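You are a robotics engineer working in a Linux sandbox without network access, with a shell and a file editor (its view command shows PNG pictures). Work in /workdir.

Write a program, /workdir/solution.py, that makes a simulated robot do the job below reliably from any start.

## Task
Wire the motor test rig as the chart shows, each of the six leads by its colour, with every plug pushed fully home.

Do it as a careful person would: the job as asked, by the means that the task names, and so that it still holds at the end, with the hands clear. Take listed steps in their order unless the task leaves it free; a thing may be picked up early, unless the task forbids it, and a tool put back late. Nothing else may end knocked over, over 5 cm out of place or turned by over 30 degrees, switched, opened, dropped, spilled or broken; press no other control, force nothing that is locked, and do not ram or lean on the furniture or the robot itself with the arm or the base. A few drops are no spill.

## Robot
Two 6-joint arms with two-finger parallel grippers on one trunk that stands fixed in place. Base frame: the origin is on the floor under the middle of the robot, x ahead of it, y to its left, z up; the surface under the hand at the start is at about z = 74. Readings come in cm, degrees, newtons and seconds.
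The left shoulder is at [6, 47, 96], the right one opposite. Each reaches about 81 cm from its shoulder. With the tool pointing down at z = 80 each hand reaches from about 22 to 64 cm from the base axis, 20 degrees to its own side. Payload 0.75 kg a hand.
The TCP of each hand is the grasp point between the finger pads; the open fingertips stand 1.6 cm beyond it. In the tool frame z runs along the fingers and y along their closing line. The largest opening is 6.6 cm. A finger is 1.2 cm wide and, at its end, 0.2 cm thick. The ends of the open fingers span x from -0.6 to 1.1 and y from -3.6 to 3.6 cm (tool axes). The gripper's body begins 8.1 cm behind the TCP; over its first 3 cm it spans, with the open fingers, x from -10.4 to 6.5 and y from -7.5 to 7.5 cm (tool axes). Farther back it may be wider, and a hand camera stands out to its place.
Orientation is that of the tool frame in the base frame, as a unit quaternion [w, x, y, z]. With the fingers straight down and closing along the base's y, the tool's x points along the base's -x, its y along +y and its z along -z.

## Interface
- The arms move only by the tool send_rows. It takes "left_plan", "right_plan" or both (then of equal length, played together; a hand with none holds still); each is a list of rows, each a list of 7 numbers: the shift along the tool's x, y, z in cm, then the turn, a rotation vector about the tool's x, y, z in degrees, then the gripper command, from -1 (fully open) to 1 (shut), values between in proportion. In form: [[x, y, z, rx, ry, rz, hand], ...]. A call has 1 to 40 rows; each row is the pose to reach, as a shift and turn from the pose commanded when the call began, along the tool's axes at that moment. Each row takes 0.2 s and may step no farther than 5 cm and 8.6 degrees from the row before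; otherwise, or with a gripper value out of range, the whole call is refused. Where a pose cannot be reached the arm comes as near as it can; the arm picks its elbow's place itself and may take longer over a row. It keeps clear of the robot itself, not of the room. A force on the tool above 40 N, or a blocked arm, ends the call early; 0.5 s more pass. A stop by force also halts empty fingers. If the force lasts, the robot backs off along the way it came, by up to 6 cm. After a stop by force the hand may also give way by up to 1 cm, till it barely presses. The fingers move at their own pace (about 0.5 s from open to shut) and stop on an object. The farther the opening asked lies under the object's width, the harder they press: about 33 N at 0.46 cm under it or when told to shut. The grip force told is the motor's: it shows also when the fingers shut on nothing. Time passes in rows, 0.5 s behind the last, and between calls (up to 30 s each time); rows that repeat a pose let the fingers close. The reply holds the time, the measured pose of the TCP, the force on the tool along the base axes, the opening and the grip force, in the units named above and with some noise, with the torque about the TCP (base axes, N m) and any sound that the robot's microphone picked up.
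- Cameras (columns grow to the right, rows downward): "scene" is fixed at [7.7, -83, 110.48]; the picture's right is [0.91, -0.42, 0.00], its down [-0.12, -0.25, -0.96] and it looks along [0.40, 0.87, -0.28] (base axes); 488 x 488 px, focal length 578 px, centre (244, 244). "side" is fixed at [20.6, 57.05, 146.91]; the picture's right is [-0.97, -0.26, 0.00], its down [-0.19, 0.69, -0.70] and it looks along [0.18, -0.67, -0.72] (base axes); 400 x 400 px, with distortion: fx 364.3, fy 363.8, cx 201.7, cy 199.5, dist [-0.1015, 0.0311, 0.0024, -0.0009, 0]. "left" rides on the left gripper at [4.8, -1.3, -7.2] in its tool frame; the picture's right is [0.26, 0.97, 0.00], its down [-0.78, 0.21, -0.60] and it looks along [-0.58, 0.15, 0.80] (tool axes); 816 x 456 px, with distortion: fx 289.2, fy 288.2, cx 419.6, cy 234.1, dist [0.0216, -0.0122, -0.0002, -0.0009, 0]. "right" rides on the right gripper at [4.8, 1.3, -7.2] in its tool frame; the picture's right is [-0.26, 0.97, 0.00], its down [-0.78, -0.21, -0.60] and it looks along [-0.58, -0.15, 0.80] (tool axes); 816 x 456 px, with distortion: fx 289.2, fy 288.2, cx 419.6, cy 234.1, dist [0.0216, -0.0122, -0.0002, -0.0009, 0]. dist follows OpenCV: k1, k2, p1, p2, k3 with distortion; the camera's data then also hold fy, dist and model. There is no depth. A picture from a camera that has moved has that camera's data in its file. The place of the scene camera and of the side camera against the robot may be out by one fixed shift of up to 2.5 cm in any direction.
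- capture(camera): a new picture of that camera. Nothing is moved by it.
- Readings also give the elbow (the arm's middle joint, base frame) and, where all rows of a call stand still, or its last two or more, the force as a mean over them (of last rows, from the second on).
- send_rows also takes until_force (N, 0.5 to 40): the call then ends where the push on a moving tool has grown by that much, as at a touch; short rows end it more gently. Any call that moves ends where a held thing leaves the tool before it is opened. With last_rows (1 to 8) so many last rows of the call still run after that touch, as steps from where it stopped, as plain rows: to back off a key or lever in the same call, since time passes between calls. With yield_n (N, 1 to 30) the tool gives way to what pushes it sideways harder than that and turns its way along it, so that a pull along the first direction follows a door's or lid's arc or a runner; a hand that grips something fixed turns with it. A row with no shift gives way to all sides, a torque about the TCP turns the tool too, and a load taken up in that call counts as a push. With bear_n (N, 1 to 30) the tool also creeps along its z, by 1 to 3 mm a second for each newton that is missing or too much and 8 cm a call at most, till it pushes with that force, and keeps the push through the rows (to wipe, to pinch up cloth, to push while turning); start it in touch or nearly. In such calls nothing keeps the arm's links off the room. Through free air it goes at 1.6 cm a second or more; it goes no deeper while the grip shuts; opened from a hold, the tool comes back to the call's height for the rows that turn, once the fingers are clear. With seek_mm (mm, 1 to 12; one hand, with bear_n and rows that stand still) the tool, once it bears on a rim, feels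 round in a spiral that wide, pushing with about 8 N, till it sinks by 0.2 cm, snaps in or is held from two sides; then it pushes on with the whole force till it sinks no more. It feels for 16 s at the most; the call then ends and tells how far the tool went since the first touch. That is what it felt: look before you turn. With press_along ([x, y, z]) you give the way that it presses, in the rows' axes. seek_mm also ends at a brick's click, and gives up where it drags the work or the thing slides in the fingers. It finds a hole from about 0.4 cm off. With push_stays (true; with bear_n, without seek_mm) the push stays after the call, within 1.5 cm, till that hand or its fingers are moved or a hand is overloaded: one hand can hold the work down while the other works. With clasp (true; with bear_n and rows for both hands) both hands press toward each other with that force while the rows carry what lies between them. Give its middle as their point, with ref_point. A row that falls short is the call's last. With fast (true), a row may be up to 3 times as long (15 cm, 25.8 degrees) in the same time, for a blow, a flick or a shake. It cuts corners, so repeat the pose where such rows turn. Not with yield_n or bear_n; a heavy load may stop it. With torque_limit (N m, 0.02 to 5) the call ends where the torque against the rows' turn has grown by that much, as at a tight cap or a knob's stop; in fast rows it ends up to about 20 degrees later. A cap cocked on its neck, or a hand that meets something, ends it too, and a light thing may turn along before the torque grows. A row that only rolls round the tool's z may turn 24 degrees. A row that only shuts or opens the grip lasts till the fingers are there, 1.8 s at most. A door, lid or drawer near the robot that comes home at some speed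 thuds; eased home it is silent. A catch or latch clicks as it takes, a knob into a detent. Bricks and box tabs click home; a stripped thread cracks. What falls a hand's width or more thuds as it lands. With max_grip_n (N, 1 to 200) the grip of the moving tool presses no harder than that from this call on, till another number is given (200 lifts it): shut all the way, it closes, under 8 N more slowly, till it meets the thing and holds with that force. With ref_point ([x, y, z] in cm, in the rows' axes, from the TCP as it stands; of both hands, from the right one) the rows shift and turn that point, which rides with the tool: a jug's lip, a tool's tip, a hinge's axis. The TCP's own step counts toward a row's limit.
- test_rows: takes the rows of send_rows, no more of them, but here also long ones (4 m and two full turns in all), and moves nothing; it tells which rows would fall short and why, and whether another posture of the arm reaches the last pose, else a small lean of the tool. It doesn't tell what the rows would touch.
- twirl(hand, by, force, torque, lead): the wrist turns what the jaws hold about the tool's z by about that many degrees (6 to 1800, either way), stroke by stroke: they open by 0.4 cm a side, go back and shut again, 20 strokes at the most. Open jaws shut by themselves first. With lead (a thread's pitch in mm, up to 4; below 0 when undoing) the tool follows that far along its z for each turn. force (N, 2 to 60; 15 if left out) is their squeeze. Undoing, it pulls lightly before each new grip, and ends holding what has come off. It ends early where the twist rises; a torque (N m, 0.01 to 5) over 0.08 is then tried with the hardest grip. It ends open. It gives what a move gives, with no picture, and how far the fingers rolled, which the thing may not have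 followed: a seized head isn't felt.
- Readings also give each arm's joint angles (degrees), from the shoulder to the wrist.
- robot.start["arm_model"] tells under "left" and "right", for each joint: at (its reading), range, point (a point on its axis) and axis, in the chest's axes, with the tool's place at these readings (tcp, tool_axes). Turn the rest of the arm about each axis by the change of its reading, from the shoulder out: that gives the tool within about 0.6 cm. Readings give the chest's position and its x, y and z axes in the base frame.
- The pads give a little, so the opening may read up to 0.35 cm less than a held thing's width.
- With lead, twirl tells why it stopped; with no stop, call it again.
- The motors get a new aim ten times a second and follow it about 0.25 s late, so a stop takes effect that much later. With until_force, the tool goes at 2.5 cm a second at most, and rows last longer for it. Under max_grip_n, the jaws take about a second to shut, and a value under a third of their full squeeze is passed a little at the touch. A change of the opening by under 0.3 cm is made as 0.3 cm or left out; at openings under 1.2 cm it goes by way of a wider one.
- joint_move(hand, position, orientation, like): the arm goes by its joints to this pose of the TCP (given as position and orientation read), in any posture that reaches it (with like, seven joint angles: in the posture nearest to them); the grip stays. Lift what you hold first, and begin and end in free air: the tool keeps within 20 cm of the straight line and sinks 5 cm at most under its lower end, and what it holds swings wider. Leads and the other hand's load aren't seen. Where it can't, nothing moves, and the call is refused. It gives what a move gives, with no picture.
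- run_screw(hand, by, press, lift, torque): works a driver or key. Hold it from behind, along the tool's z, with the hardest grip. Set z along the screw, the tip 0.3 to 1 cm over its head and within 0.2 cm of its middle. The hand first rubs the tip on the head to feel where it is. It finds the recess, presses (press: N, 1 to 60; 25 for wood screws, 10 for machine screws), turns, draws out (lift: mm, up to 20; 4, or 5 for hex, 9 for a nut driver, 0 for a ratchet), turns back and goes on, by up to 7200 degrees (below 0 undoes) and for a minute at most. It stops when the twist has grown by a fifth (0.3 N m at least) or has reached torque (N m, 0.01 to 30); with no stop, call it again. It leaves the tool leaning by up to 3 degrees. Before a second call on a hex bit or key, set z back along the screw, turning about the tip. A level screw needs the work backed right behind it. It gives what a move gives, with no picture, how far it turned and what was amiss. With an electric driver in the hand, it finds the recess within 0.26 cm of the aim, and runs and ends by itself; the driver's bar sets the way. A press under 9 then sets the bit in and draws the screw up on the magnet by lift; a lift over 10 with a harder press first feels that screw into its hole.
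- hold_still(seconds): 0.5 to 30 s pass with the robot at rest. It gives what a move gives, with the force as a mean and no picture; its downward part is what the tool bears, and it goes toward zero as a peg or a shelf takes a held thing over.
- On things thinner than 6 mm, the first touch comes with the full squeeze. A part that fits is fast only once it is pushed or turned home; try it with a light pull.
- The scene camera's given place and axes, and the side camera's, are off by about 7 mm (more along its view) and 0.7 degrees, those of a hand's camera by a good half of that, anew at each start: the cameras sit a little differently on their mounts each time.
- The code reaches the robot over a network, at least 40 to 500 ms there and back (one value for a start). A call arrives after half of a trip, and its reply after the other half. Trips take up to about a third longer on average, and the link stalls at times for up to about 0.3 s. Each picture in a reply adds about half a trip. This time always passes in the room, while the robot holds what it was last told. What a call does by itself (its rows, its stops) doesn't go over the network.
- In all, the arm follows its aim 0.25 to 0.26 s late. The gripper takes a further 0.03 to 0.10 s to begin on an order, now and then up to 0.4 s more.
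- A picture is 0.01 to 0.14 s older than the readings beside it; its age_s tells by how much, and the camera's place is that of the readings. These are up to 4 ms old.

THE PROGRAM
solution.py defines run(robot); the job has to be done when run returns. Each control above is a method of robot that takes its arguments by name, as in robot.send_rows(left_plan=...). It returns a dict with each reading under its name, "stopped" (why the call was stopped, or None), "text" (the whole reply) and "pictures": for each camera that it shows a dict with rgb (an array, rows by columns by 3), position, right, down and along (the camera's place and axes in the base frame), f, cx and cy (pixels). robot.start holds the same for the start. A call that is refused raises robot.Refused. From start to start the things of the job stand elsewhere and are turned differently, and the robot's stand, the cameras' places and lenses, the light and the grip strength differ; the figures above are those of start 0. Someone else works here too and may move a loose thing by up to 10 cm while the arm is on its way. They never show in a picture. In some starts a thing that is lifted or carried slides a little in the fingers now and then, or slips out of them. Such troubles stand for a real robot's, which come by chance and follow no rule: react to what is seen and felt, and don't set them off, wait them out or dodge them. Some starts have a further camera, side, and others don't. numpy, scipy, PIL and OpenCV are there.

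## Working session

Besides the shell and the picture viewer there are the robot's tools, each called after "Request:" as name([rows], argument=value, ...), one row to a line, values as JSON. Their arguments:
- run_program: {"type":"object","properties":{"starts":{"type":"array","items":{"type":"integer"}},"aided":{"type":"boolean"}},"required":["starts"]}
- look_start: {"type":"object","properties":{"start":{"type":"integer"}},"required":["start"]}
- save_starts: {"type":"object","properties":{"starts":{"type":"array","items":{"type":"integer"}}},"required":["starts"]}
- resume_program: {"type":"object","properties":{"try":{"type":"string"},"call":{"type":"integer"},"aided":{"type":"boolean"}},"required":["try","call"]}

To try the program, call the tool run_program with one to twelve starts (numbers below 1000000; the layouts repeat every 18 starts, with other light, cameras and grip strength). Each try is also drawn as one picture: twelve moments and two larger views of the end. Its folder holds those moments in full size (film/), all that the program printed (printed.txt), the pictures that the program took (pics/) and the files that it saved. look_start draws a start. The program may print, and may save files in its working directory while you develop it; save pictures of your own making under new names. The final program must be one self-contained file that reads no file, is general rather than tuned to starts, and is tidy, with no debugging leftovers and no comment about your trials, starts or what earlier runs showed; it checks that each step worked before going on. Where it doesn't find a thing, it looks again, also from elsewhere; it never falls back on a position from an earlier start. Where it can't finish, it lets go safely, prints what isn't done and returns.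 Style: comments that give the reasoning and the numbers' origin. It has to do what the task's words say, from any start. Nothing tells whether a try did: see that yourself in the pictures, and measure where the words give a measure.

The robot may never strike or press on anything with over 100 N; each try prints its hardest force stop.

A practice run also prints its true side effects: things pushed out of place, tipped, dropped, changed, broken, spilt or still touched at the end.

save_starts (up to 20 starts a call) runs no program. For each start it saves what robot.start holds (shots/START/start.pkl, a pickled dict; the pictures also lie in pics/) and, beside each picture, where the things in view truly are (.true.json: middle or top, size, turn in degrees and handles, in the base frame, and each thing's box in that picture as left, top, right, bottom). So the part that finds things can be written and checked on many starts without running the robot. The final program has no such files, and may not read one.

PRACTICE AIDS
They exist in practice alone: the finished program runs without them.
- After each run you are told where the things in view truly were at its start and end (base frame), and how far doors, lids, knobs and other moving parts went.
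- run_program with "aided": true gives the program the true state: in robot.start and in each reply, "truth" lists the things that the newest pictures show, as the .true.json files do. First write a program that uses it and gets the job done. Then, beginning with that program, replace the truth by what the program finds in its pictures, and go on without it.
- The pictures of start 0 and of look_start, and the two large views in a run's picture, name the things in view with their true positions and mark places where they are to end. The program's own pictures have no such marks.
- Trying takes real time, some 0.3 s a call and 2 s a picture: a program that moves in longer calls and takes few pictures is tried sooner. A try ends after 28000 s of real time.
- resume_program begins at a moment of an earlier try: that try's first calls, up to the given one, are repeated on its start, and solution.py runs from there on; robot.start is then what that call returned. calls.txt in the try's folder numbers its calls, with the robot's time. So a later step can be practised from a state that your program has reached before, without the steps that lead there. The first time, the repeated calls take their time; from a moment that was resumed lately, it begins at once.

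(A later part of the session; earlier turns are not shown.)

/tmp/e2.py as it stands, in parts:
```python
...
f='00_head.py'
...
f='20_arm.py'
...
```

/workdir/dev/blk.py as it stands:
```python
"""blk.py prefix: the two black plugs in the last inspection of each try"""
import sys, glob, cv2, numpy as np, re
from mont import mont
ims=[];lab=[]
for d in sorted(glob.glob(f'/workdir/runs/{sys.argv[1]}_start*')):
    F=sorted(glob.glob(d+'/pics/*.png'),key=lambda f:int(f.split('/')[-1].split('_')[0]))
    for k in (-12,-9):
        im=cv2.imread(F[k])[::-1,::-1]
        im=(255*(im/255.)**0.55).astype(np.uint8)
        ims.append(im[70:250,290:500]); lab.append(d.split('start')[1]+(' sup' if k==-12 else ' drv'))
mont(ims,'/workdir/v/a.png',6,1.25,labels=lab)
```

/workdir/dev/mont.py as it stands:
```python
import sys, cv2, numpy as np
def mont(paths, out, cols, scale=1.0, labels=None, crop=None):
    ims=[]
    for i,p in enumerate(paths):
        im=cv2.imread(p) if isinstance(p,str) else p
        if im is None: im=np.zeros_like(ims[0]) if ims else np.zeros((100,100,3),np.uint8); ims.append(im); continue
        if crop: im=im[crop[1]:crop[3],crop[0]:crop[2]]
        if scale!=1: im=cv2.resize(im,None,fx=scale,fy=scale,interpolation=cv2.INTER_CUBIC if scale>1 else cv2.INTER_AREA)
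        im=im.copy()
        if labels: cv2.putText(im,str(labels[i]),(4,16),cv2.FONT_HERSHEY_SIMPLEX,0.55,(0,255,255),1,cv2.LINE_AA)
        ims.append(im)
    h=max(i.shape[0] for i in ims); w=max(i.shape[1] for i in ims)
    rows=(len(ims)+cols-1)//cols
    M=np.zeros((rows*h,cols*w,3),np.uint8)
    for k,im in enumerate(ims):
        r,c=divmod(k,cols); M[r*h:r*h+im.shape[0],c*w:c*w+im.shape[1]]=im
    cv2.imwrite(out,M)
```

Request:
run_program(starts=[400008,400009,400010,400011,400012,400013,400014,400015,400016,400017,400018,400019])

```text
start 400008: the program ran to its end; ended at 679 s after 350 calls; force stops 0; side effects: none; picture: runs/043_start400008/film.png
truly, at the start (base frame, cm): red lead middle [29.4, 17.6, 74.3]; red plug middle [41.3, 18.6, 74.6], turned -99.0 degrees; red plug middle [40.5, 13.0, 74.6], turned -99.0 degrees; green lead middle [33.7, 39.5, 74.3]; green plug middle [45.2, 36.1, 74.6], turned -120.0 degrees; green plug middle [42.4, 31.3, 74.6], turned -120.0 degrees; blue lead middle [29.6, 6.4, 74.3]; blue plug middle [41.4, 8.4, 74.6], turned -94.0 degrees; blue plug middle [41.0, 2.8, 74.6], turned -94.0 degrees; yellow lead middle [30.8, -6.6, 74.3]; yellow plug middle [42.4, -2.8, 74.6], turned -83.0 degrees; yellow plug middle [42.9, -8.0, 74.6], turned -93.0 degrees; white lead middle [27.5, -12.1, 74.4]; white plug middle [39.2, -12.3, 74.6], turned -107.0 degrees; white plug middle [38.2, -18.1, 74.6], turned -110.0 degrees; black lead middle [33.8, -34.8, 74.3]
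truly, at the end (base frame, cm): red lead middle [39.2, 17.0, 75.9]; red plug middle [50.1, 25.5, 78.0], turned -89.0 degrees; red plug middle [50.1, 9.0, 78.0], turned -90.0 degrees; green lead middle [41.1, 19.5, 76.7]; green plug middle [50.1, 33.5, 78.0], turned -89.0 degrees; green plug middle [50.1, 5.4, 78.0], turned -90.0 degrees; blue lead middle [39.1, 9.8, 76.0]; blue plug middle [50.1, 17.5, 78.0], turned -90.0 degrees; blue plug middle [50.1, 1.8, 78.0], turned -90.0 degrees; yellow lead middle [39.1, -9.3, 76.0]; yellow plug middle [50.4, -1.8, 78.0], turned -90.0 degrees; yellow plug middle [50.4, -17.0, 78.0], turned -90.0 degrees; white lead middle [39.6, -15.5, 75.8]; white plug middle [50.1, -5.4, 77.9], turned -89.0 degrees; white plug middle [50.1, -25.5, 78.0], turned -90.0 degrees; black lead middle [40.7, -22.3, 76.4]

start 400009: the program ran to its end; ended at 833 s after 481 calls; force stops 0; side effects: none; picture: runs/043_start400009/film.png
truly, at the start (base frame, cm): red lead middle [29.0, 1.4, 74.3]; red plug middle [38.1, 9.2, 74.6], turned -63.0 degrees; red plug middle [40.7, 4.2, 74.6], turned -63.0 degrees; green lead middle [39.1, 14.0, 74.3]; green plug middle [47.7, 22.0, 74.6], turned -56.0 degrees; green plug middle [50.8, 17.4, 74.6], turned -56.0 degrees; blue lead middle [36.4, 1.7, 74.7]; blue plug middle [48.1, -0.2, 74.6], turned -113.0 degrees; blue plug middle [45.9, -5.4, 74.6], turned -113.0 degrees; yellow lead middle [37.6, -11.9, 74.3]; yellow plug middle [49.6, -9.5, 74.6], turned -92.0 degrees; yellow plug middle [49.4, -15.1, 74.6], turned -92.0 degrees; white lead middle [36.6, -31.4, 74.3]; white plug middle [47.1, -25.6, 74.6], turned -75.0 degrees; white plug middle [48.6, -31.0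, 74.6], turned -75.0 degrees; black lead middle [33.1, -45.0, 74.3]
truly, at the end (base frame, cm): red lead middle [44.4, 6.9, 75.5]; red plug middle [55.1, 15.5, 77.9], turned -90.0 degrees; red plug middle [55.1, -1.0, 78.0], turned -91.0 degrees; green lead middle [46.1, 9.6, 77.0]; green plug middle [55.1, 23.5, 78.0], turned -89.0 degrees; green plug middle [55.1, -4.6, 78.0], turned -90.0 degrees; blue lead middle [44.1, 0.0, 76.1]; blue plug middle [55.1, 7.5, 77.9], turned -90.0 degrees; blue plug middle [55.1, -8.2, 78.0], turned -90.0 degrees; yellow lead middle [44.1, -19.3, 75.9]; yellow plug middle [55.4, -11.8, 78.0], turned -90.0 degrees; yellow plug middle [55.4, -27.0, 78.0], turned -90.0 degrees; white lead middle [44.6, -25.6, 76.0]; white plug middle [55.1, -15.4, 78.0], turned -89.0 degrees; white plug middle [55.1, -35.5, 78.0], turned -90.0 degrees; black lead middle [45.8, -32.3, 76.3]

start 400010: the program ran to its end; ended at 827 s after 416 calls; force stops 0; side effects: none; picture: runs/043_start400010/film.png
truly, at the start (base frame, cm): red lead middle [26.7, 5.4, 74.3]; red plug middle [38.0, 9.4, 74.6], turned -82.0 degrees; red plug middle [38.5, 3.8, 74.6], turned -83.0 degrees; green lead middle [32.8, 23.3, 74.3]; green plug middle [44.0, 19.2, 74.6], turned -123.0 degrees; green plug middle [41.0, 14.6, 74.6], turned -123.0 degrees; blue lead middle [31.8, 0.9, 74.3]; blue plug middle [43.6, -0.2, 74.6], turned -105.0 degrees; blue plug middle [42.4, -4.9, 74.6], turned -109.0 degrees; yellow lead middle [32.1, -25.5, 74.3]; yellow plug middle [43.2, -20.4, 74.6], turned -78.0 degrees; yellow plug middle [44.3, -26.0, 74.6], turned -79.0 degrees; white lead middle [27.1, -30.1, 74.4]; white plug middle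 [37.7, -25.0, 74.6], turned -80.0 degrees; white plug middle [39.3, -30.5, 74.6], turned -77.0 degrees; black lead middle [29.5, -38.5, 74.3]
truly, at the end (base frame, cm): red lead middle [39.4, 7.2, 75.9]; red plug middle [50.1, 15.5, 78.0], turned -90.0 degrees; red plug middle [50.1, -1.0, 78.0], turned -90.0 degrees; green lead middle [41.1, 9.5, 76.9]; green plug middle [50.1, 23.5, 78.0], turned -90.0 degrees; green plug middle [50.1, -4.6, 78.0], turned -90.0 degrees; blue lead middle [39.4, 1.1, 75.9]; blue plug middle [50.0, 7.4, 77.9], turned -88.0 degrees; blue plug middle [50.1, -8.2, 78.0], turned -90.0 degrees; yellow lead middle [39.1, -19.2, 75.9]; yellow plug middle [50.4, -11.8, 78.0], turned -90.0 degrees; yellow plug middle [50.4, -27.0, 78.0], turned -90.0 degrees; white lead middle [39.6, -25.4, 76.0]; white plug middle [50.1, -15.4, 78.0], turned -89.0 degrees; white plug middle [50.1, -35.5, 78.0], turned -91.0 degrees; black lead middle [40.8, -32.1, 76.3]

start 400011: the program ran to its end; ended at 914 s after 449 calls; force stops 0; side effects: none; picture: runs/043_start400011/film.png
truly, at the start (base frame, cm): red lead middle [36.8, 7.9, 74.3]; red plug middle [48.7, 9.2, 74.6], turned -97.0 degrees; red plug middle [48.0, 3.7, 74.6], turned -97.0 degrees; green lead middle [29.9, 23.8, 74.3]; green plug middle [41.8, 22.6, 74.6], turned -109.0 degrees; green plug middle [40.0, 17.3, 74.6], turned -109.0 degrees; blue lead middle [31.7, -1.8, 74.4]; blue plug middle [43.4, -4.2, 74.6], turned -115.0 degrees; blue plug middle [41.1, -9.2, 74.6], turned -115.0 degrees; yellow lead middle [38.5, -7.2, 74.3]; yellow plug middle [50.8, -7.9, 74.6], turned -107.0 degrees; yellow plug middle [49.2, -13.3, 74.6], turned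 -107.0 degrees; white lead middle [39.2, -29.8, 74.3]; white plug middle [49.0, -22.9, 74.6], turned -68.0 degrees; white plug middle [51.1, -28.0, 74.6], turned -68.0 degrees; black lead middle [34.6, -43.6, 74.3]
truly, at the end (base frame, cm): red lead middle [44.2, 7.5, 75.9]; red plug middle [55.1, 15.5, 78.0], turned -90.0 degrees; red plug middle [55.1, -1.0, 78.0], turned -90.0 degrees; green lead middle [46.1, 9.5, 76.7]; green plug middle [55.1, 23.5, 78.0], turned -89.0 degrees; green plug middle [55.1, -4.6, 78.0], turned -90.0 degrees; blue lead middle [44.1, -0.4, 76.0]; blue plug middle [55.1, 7.5, 78.0], turned -89.0 degrees; blue plug middle [55.1, -8.2, 78.0], turned -90.0 degrees; yellow lead middle [44.1, -19.4, 75.9]; yellow plug middle [55.4, -11.8, 78.0], turned -90.0 degrees; yellow plug middle [55.4, -27.0, 78.0], turned -90.0 degrees; white lead middle [44.6, -25.4, 75.8]; white plug middle [55.1, -15.4, 78.0], turned -89.0 degrees; white plug middle [55.1, -35.5, 77.9], turned -91.0 degrees; black lead middle [45.8, -32.3, 76.3]

start 400012: the program ran to its end; ended at 641 s after 366 calls; force stops 0; side effects: none; picture: runs/043_start400012/film.png
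truly, at the start (base frame, cm): red lead middle [33.4, 6.8, 74.3]; red plug middle [45.0, 9.6, 74.6], turned -90.0 degrees; red plug middle [45.0, 4.0, 74.6], turned -90.0 degrees; green lead middle [29.0, 15.1, 74.3]; green plug middle [40.5, 18.5, 74.6], turned -87.0 degrees; green plug middle [40.8, 12.9, 74.6], turned -87.0 degrees; blue lead middle [30.2, -5.0, 74.3]; blue plug middle [42.0, -3.0, 74.6], turned -94.0 degrees; blue plug middle [41.6, -8.6, 74.6], turned -94.0 degrees; yellow lead middle [27.7, -17.6, 74.4]; yellow plug middle [39.0, -12.7, 74.6], turned -78.0 degrees; yellow plug middle [39.8, -18.3, 74.7], turned -81.0 degrees; white lead middle [29.5, -21.6, 74.3]; white plug middle [41.7, -22.8, 74.6], turned -109.0 degrees; white plug middle [39.4, -28.1, 74.6], turned -105.0 degrees; black lead middle [32.0, -38.7, 74.3]
truly, at the end (base frame, cm): red lead middle [39.2, 7.5, 75.9]; red plug middle [50.1, 15.5, 78.0], turned -90.0 degrees; red plug middle [50.1, -1.0, 78.0], turned -90.0 degrees; green lead middle [41.1, 9.5, 76.7]; green plug middle [50.1, 23.5, 78.0], turned -90.0 degrees; green plug middle [50.1, -4.6, 78.0], turned -90.0 degrees; blue lead middle [39.1, -0.4, 76.0]; blue plug middle [50.1, 7.5, 78.0], turned -89.0 degrees; blue plug middle [50.1, -8.2, 78.0], turned -90.0 degrees; yellow lead middle [39.1, -19.4, 76.0]; yellow plug middle [50.4, -11.8, 78.0], turned -90.0 degrees; yellow plug middle [50.4, -27.0, 78.0], turned -90.0 degrees; white lead middle [39.6, -25.4, 75.9]; white plug middle [50.1, -15.4, 78.0], turned -89.0 degrees; white plug middle [50.1, -35.5, 77.9], turned -90.0 degrees; black lead middle [40.8, -32.1, 76.4]

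start 400013: the program ran to its end; ended at 680 s after 391 calls; force stops 0; side effects: none; picture: runs/043_start400013/film.png
truly, at the start (base frame, cm): red lead middle [26.9, 12.5, 74.3]; red plug middle [38.9, 12.0, 74.6], turned -105.0 degrees; red plug middle [37.4, 6.6, 74.6], turned -107.0 degrees; green lead middle [26.7, 24.9, 74.3]; green plug middle [38.7, 23.8, 74.6], turned -109.0 degrees; green plug middle [36.9, 18.5, 74.6], turned -109.0 degrees; blue lead middle [33.5, 5.7, 74.3]; blue plug middle [45.1, 8.4, 74.6], turned -90.0 degrees; blue plug middle [45.1, 2.8, 74.6], turned -90.0 degrees; yellow lead middle [34.5, -16.0, 74.3]; yellow plug middle [46.6, -14.1, 74.6], turned -95.0 degrees; yellow plug middle [46.1, -19.7, 74.6], turned -95.0 degrees; white lead middle [28.4, -30.9, 74.3]; white plug middle [39.3, -25.9, 74.6], turned -79.0 degrees; white plug middle [40.4, -31.4, 74.6], turned -79.0 degrees; black lead middle [31.7, -44.0, 74.3]
truly, at the end (base frame, cm): red lead middle [39.2, 7.3, 75.9]; red plug middle [50.1, 15.5, 78.0], turned -90.0 degrees; red plug middle [50.1, -1.0, 78.0], turned -91.0 degrees; green lead middle [41.1, 9.5, 76.6]; green plug middle [50.1, 23.5, 78.0], turned -89.0 degrees; green plug middle [50.1, -4.6, 78.0], turned -90.0 degrees; blue lead middle [39.1, -0.3, 75.9]; blue plug middle [50.1, 7.5, 78.0], turned -90.0 degrees; blue plug middle [50.1, -8.2, 78.0], turned -91.0 degrees; yellow lead middle [39.1, -19.3, 75.9]; yellow plug middle [50.4, -11.8, 78.0], turned -90.0 degrees; yellow plug middle [50.4, -27.0, 78.0], turned -90.0 degrees; white lead middle [39.6, -25.5, 76.0]; white plug middle [50.1, -15.4, 78.0], turned -89.0 degrees; white plug middle [50.1,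 -35.5, 78.0], turned -91.0 degrees; black lead middle [40.7, -32.3, 76.3]

start 400014: the program ran to its end; ended at 556 s after 364 calls; force stops 0; side effects: none; picture: runs/043_start400014/film.png
truly, at the start (base frame, cm): red lead middle [28.5, 16.4, 74.3]; red plug middle [40.5, 16.6, 74.6], turned -103.0 degrees; red plug middle [39.3, 11.1, 74.6], turned -103.0 degrees; green lead middle [31.8, 25.3, 74.3]; green plug middle [43.6, 27.2, 74.6], turned -94.0 degrees; green plug middle [43.2, 21.6, 74.6], turned -94.0 degrees; blue lead middle [34.4, -3.6, 74.5]; blue plug middle [43.2, 4.6, 74.6], turned -64.0 degrees; blue plug middle [45.7, -0.1, 74.6], turned -57.0 degrees; yellow lead middle [33.6, -7.5, 74.5]; yellow plug middle [46.1, -9.4, 74.6], turned -112.0 degrees; yellow plug middle [43.0, -14.6, 74.6], turned -108.0 degrees; white lead middle [32.7, -15.5, 74.3]; white plug middle [43.7, -20.1, 74.6], turned -126.0 degrees; white plug middle [40.4, -24.6, 74.6], turned -126.0 degrees; black lead middle [32.4, -33.3, 74.3]
truly, at the end (base frame, cm): red lead middle [39.2, 12.3, 75.9]; red plug middle [50.1, 20.5, 78.0], turned -90.0 degrees; red plug middle [50.1, 4.0, 78.0], turned -90.0 degrees; green lead middle [41.1, 14.4, 76.7]; green plug middle [50.1, 28.4, 78.1], turned -89.0 degrees; green plug middle [50.1, 0.4, 78.0], turned -90.0 degrees; blue lead middle [41.5, -0.2, 76.0]; blue plug middle [50.1, 12.5, 78.0], turned -90.0 degrees; blue plug middle [50.1, -3.2, 78.0], turned -89.0 degrees; yellow lead middle [41.4, -9.6, 76.1]; yellow plug middle [50.4, -6.8, 78.0], turned -90.0 degrees; yellow plug middle [50.4, -22.0, 78.0], turned -91.0 degrees; white lead middle [39.6, -20.5, 75.9]; white plug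 middle [50.1, -10.4, 78.0], turned -89.0 degrees; white plug middle [50.1, -30.5, 78.0], turned -91.0 degrees; black lead middle [40.7, -27.2, 76.2]

start 400015: the program ran to its end; ended at 674 s after 379 calls; force stops 0; side effects: none; picture: runs/043_start400015/film.png
truly, at the start (base frame, cm): red lead middle [26.6, 10.7, 74.4]; red plug middle [38.7, 13.7, 74.6], turned -84.0 degrees; red plug middle [37.6, 8.8, 74.6], turned -85.0 degrees; green lead middle [27.9, 33.0, 74.3]; green plug middle [39.5, 30.0, 74.6], turned -118.0 degrees; green plug middle [36.9, 25.1, 74.6], turned -118.0 degrees; blue lead middle [28.4, 3.7, 74.4]; blue plug middle [40.2, 1.6, 74.6], turned -112.0 degrees; blue plug middle [38.0, -3.6, 74.6], turned -113.0 degrees; yellow lead middle [33.6, -8.1, 74.3]; yellow plug middle [45.4, -3.8, 74.6], turned -99.0 degrees; yellow plug middle [44.5, -9.3, 74.6], turned -99.0 degrees; white lead middle [31.6, -29.3, 74.4]; white plug middle [41.1, -21.7, 74.6], turned -65.0 degrees; white plug middle [43.0, -26.4, 74.6], turned -62.0 degrees; black lead middle [33.9, -32.3, 74.4]
truly, at the end (base frame, cm): red lead middle [39.2, 12.3, 76.0]; red plug middle [50.1, 20.5, 78.0], turned -89.0 degrees; red plug middle [50.1, 4.0, 78.0], turned -91.0 degrees; green lead middle [41.0, 14.2, 76.7]; green plug middle [50.0, 28.4, 78.1], turned -86.0 degrees; green plug middle [50.1, 0.4, 78.0], turned -90.0 degrees; blue lead middle [39.1, 4.7, 76.0]; blue plug middle [50.1, 12.5, 78.0], turned -89.0 degrees; blue plug middle [50.1, -3.2, 78.0], turned -90.0 degrees; yellow lead middle [39.6, -16.0, 76.0]; yellow plug middle [50.4, -6.8, 78.0], turned -90.0 degrees; yellow plug middle [50.4, -22.0, 78.0],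 turned -90.0 degrees; white lead middle [39.6, -20.7, 75.9]; white plug middle [50.1, -10.4, 78.0], turned -89.0 degrees; white plug middle [50.1, -30.5, 78.0], turned -90.0 degrees; black lead middle [40.7, -27.1, 76.4]

start 400016: the program ran to its end; ended at 815 s after 481 calls; force stops 0; side effects: none; picture: runs/043_start400016/film.png
truly, at the start (base frame, cm): red lead middle [39.3, 4.1, 74.4]; red plug middle [50.7, 8.2, 74.6], turned -88.0 degrees; red plug middle [50.9, 2.7, 74.6], turned -88.0 degrees; green lead middle [29.0, 12.7, 74.3]; green plug middle [40.9, 13.9, 74.6], turned -98.0 degrees; green plug middle [40.2, 8.4, 74.6], turned -98.0 degrees; blue lead middle [39.4, -1.6, 74.3]; blue plug middle [51.4, -1.8, 74.6], turned -105.0 degrees; blue plug middle [50.0, -7.2, 74.6], turned -105.0 degrees; yellow lead middle [33.4, -21.6, 74.4]; yellow plug middle [43.5, -15.8, 74.6], turned -78.0 degrees; yellow plug middle [46.2, -21.0, 74.6], turned -81.0 degrees; white lead middle [33.2, -27.7, 74.3]; white plug middle [45.2, -30.7, 74.6], turned -113.0 degrees; white plug middle [42.1, -35.2, 74.6], turned -119.0 degrees; black lead middle [37.8, -48.9, 74.3]
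truly, at the end (base frame, cm): red lead middle [44.2, 1.9, 75.9]; red plug middle [55.1, 10.5, 78.0], turned -90.0 degrees; red plug middle [55.1, -6.0, 78.0], turned -90.0 degrees; green lead middle [46.1, 4.5, 76.6]; green plug middle [55.1, 18.5, 78.0], turned -89.0 degrees; green plug middle [55.1, -9.6, 77.9], turned -90.0 degrees; blue lead middle [44.1, -5.2, 75.9]; blue plug middle [55.1, 2.5, 77.9], turned -90.0 degrees; blue plug middle [55.1, -13.2, 78.0], turned -91.0 degrees; yellow lead middle [44.1, -24.5, 75.9]; yellow plug middle [55.4, -16.8, 78.0], turned -90.0 degrees; yellow plug middle [55.4, -32.0, 78.0], turned -90.0 degrees; white lead middle [44.6, -30.5, 75.9]; white plug middle [55.1, -20.4, 77.9], turned -90.0 degrees; white plug middle [55.1, -40.5, 77.9], turned -91.0 degrees; black lead middle [45.8, -37.3, 76.3]

start 400017: the program ran to its end; ended at 836 s after 527 calls; force stops 0; side effects: none; picture: runs/043_start400017/film.png
truly, at the start (base frame, cm): red lead middle [39.4, 6.7, 74.3]; red plug middle [51.2, 9.1, 74.6], turned -92.0 degrees; red plug middle [51.0, 3.5, 74.6], turned -92.0 degrees; green lead middle [36.0, 18.7, 74.3]; green plug middle [46.1, 25.1, 74.6], turned -71.0 degrees; green plug middle [47.9, 19.8, 74.6], turned -71.0 degrees; blue lead middle [35.1, -3.4, 74.4]; blue plug middle [46.5, -0.8, 74.6], turned -90.0 degrees; blue plug middle [46.9, -4.9, 74.6], turned -85.0 degrees; yellow lead middle [38.5, -8.8, 74.3]; yellow plug middle [50.5, -11.5, 74.6], turned -115.0 degrees; yellow plug middle [48.0, -16.5, 74.6], turned -116.0 degrees; white lead middle [28.7, -27.5, 74.3]; white plug middle [40.0, -23.4, 74.6], turned -84.0 degrees; white plug middle [40.6,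 -29.0, 74.6], turned -84.0 degrees; black lead middle [26.2, -41.7, 74.2]
truly, at the end (base frame, cm): red lead middle [44.2, 7.2, 75.9]; red plug middle [55.1, 15.5, 78.0], turned -89.0 degrees; red plug middle [55.1, -1.0, 78.0], turned -90.0 degrees; green lead middle [46.1, 9.5, 76.8]; green plug middle [55.1, 23.5, 78.1], turned -90.0 degrees; green plug middle [55.1, -4.6, 78.0], turned -90.0 degrees; blue lead middle [44.1, -0.3, 76.0]; blue plug middle [55.1, 7.5, 78.0], turned -88.0 degrees; blue plug middle [55.1, -8.2, 78.0], turned -91.0 degrees; yellow lead middle [44.1, -19.1, 75.9]; yellow plug middle [55.4, -11.8, 78.0], turned -90.0 degrees; yellow plug middle [55.4, -27.0, 78.0], turned -90.0 degrees; white lead middle [44.6, -25.6, 75.9]; white plug middle [55.1, -15.4, 77.9], turned -89.0 degrees; white plug middle [55.1, -35.5, 78.0], turned -91.0 degrees; black lead middle [45.7, -32.4, 76.1]

start 400018: the program ran to its end; ended at 695 s after 358 calls; force stops 0; side effects: none; picture: runs/043_start400018/film.png
truly, at the start (base frame, cm): red lead middle [28.8, 14.5, 74.3]; red plug middle [40.3, 17.7, 74.6], turned -88.0 degrees; red plug middle [40.5, 12.1, 74.6], turned -88.0 degrees; green lead middle [28.7, 27.7, 74.3]; green plug middle [40.4, 29.8, 74.6], turned -93.0 degrees; green plug middle [40.1, 24.2, 74.6], turned -93.0 degrees; blue lead middle [30.7, 3.7, 74.3]; blue plug middle [42.4, 1.2, 74.6], turned -115.0 degrees; blue plug middle [40.0, -3.8, 74.6], turned -115.0 degrees; yellow lead middle [29.3, -13.5, 74.3]; yellow plug middle [41.1, -10.4, 74.6], turned -89.0 degrees; yellow plug middle [41.3, -16.0, 74.6], turned -89.0 degrees; white lead middle [26.8, -29.4, 74.3]; white plug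 middle [36.1, -21.7, 74.6], turned -64.0 degrees; white plug middle [38.5, -26.8, 74.6], turned -64.0 degrees; black lead middle [30.4, -36.8, 74.3]
truly, at the end (base frame, cm): red lead middle [39.2, 12.2, 75.9]; red plug middle [50.1, 20.5, 78.0], turned -88.0 degrees; red plug middle [50.1, 4.0, 78.0], turned -91.0 degrees; green lead middle [41.1, 14.5, 76.6]; green plug middle [50.1, 28.5, 78.0], turned -90.0 degrees; green plug middle [50.1, 0.4, 78.0], turned -90.0 degrees; blue lead middle [39.1, 4.7, 76.0]; blue plug middle [50.1, 12.5, 78.0], turned -89.0 degrees; blue plug middle [50.1, -3.2, 78.0], turned -90.0 degrees; yellow lead middle [39.1, -14.4, 75.9]; yellow plug middle [50.4, -6.8, 78.0], turned -90.0 degrees; yellow plug middle [50.4, -22.0, 78.0], turned -90.0 degrees; white lead middle [39.6, -20.5, 76.0]; white plug middle [50.1, -10.4, 78.0], turned -90.0 degrees; white plug middle [50.1, -30.5, 78.0], turned -91.0 degrees; black lead middle [40.8, -27.2, 76.3]

start 400019: the program ran to its end; ended at 645 s after 403 calls; force stops 0; side effects: none; picture: runs/043_start400019/film.png
truly, at the start (base frame, cm): red lead middle [28.4, 7.6, 74.3]; red plug middle [40.1, 10.2, 74.6], turned -91.0 degrees; red plug middle [40.0, 4.6, 74.6], turned -91.0 degrees; green lead middle [31.4, 19.9, 74.3]; green plug middle [43.4, 20.2, 74.6], turned -102.0 degrees; green plug middle [42.2, 14.7, 74.6], turned -102.0 degrees; blue lead middle [32.7, -9.0, 74.3]; blue plug middle [42.6, -2.2, 74.6], turned -69.0 degrees; blue plug middle [44.6, -7.4, 74.6], turned -69.0 degrees; yellow lead middle [31.6, -18.2, 74.3]; yellow plug middle [43.4, -15.0, 74.6], turned -88.0 degrees; yellow plug middle [43.6, -20.6, 74.6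], turned -88.0 degrees; white lead middle [33.3, -28.1, 74.3]; white plug middle [45.3, -26.8, 74.6], turned -97.0 degrees; white plug middle [44.6, -32.4, 74.6], turned -97.0 degrees; black lead middle [26.3, -47.0, 74.3]
truly, at the end (base frame, cm): red lead middle [39.2, 7.4, 75.9]; red plug middle [50.1, 15.5, 78.0], turned -89.0 degrees; red plug middle [50.1, -1.0, 78.0], turned -91.0 degrees; green lead middle [41.1, 9.3, 76.7]; green plug middle [50.1, 23.4, 78.0], turned -88.0 degrees; green plug middle [50.1, -4.6, 78.0], turned -89.0 degrees; blue lead middle [39.1, -0.4, 76.0]; blue plug middle [50.1, 7.5, 78.0], turned -89.0 degrees; blue plug middle [50.1, -8.2, 78.0], turned -90.0 degrees; yellow lead middle [39.1, -19.4, 75.9]; yellow plug middle [50.4, -11.8, 78.0], turned -90.0 degrees; yellow plug middle [50.4, -27.0, 78.0], turned -90.0 degrees; white lead middle [39.7, -25.5, 75.9]; white plug middle [50.1, -15.4, 78.0], turned -89.0 degrees; white plug middle [50.1, -35.5, 78.0], turned -91.0 degrees; black lead middle [40.7, -32.3, 76.3]
```

```bash
cd /workdir/dev; cmp ../solution.py clean043.py && cmp ../solution.py ../runs/043_start400019/solution.py && echo "final file = tested file"; wc -c ../runs/043_*/printed.txt | tail -13; python blk.py 043; python - <<'E'
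import glob,cv2,numpy as np
from mont import mont
ims=[];lab=[]
for s in (400015,400014,400018):
    F=sorted(glob.glob(f'/workdir/runs/043_start{s}/pics/*.png'),key=lambda f:int(f.split('/')[-1].split('_')[0]))
    im=(255*(cv2.imread(F[-1])[::-1,::-1]/255.)**0.7).astype(np.uint8); ims.append(im[80:230,320:500]); lab.append(s)
mont(ims,'/workdir/v/b.png',3,2.8,labels=lab)
E
```

```text
final file = tested file
0 ../runs/043_start400008/printed.txt
0 ../runs/043_start400009/printed.txt
0 ../runs/043_start400010/printed.txt
0 ../runs/043_start400011/printed.txt
0 ../runs/043_start400012/printed.txt
0 ../runs/043_start400013/printed.txt
0 ../runs/043_start400014/printed.txt
0 ../runs/043_start400015/printed.txt
0 ../runs/043_start400016/printed.txt
0 ../runs/043_start400017/printed.txt
0 ../runs/043_start400018/printed.txt
0 ../runs/043_start400019/printed.txt
0 total
```

View /workdir/v/a.png

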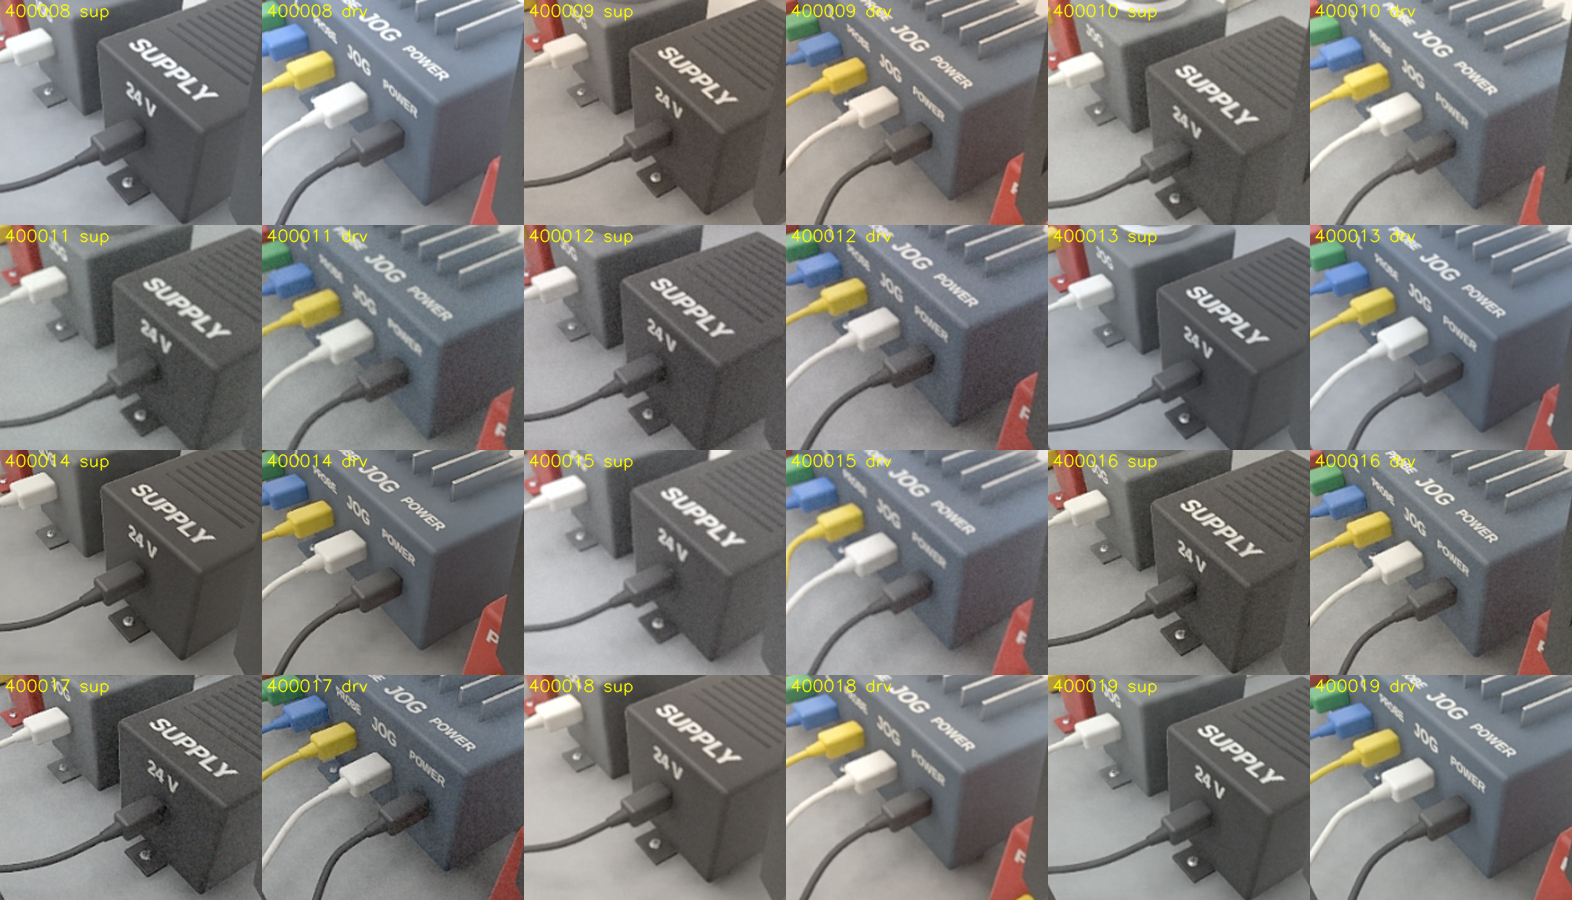

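View /workdir/v/b.png

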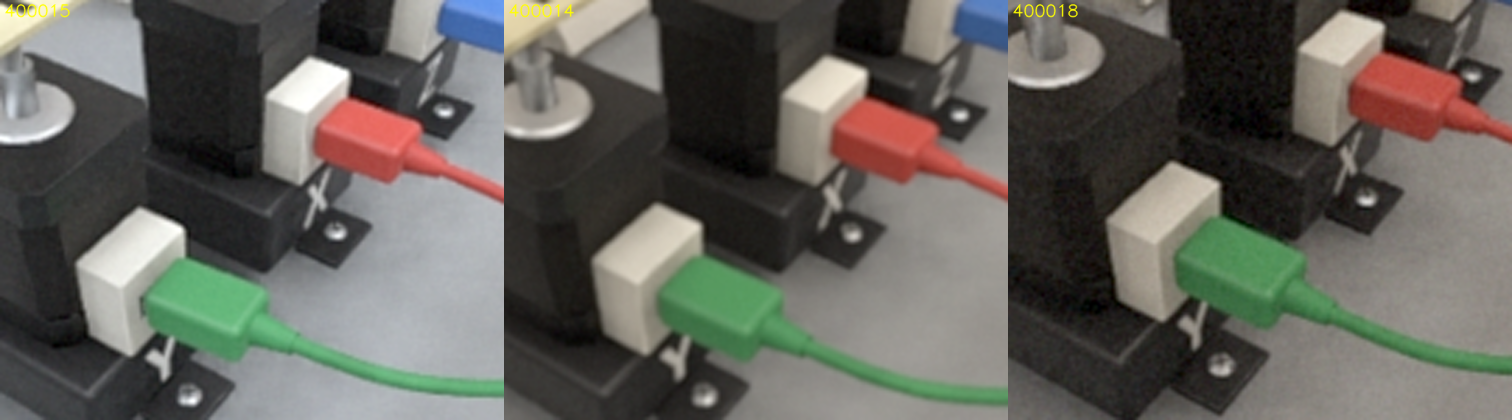

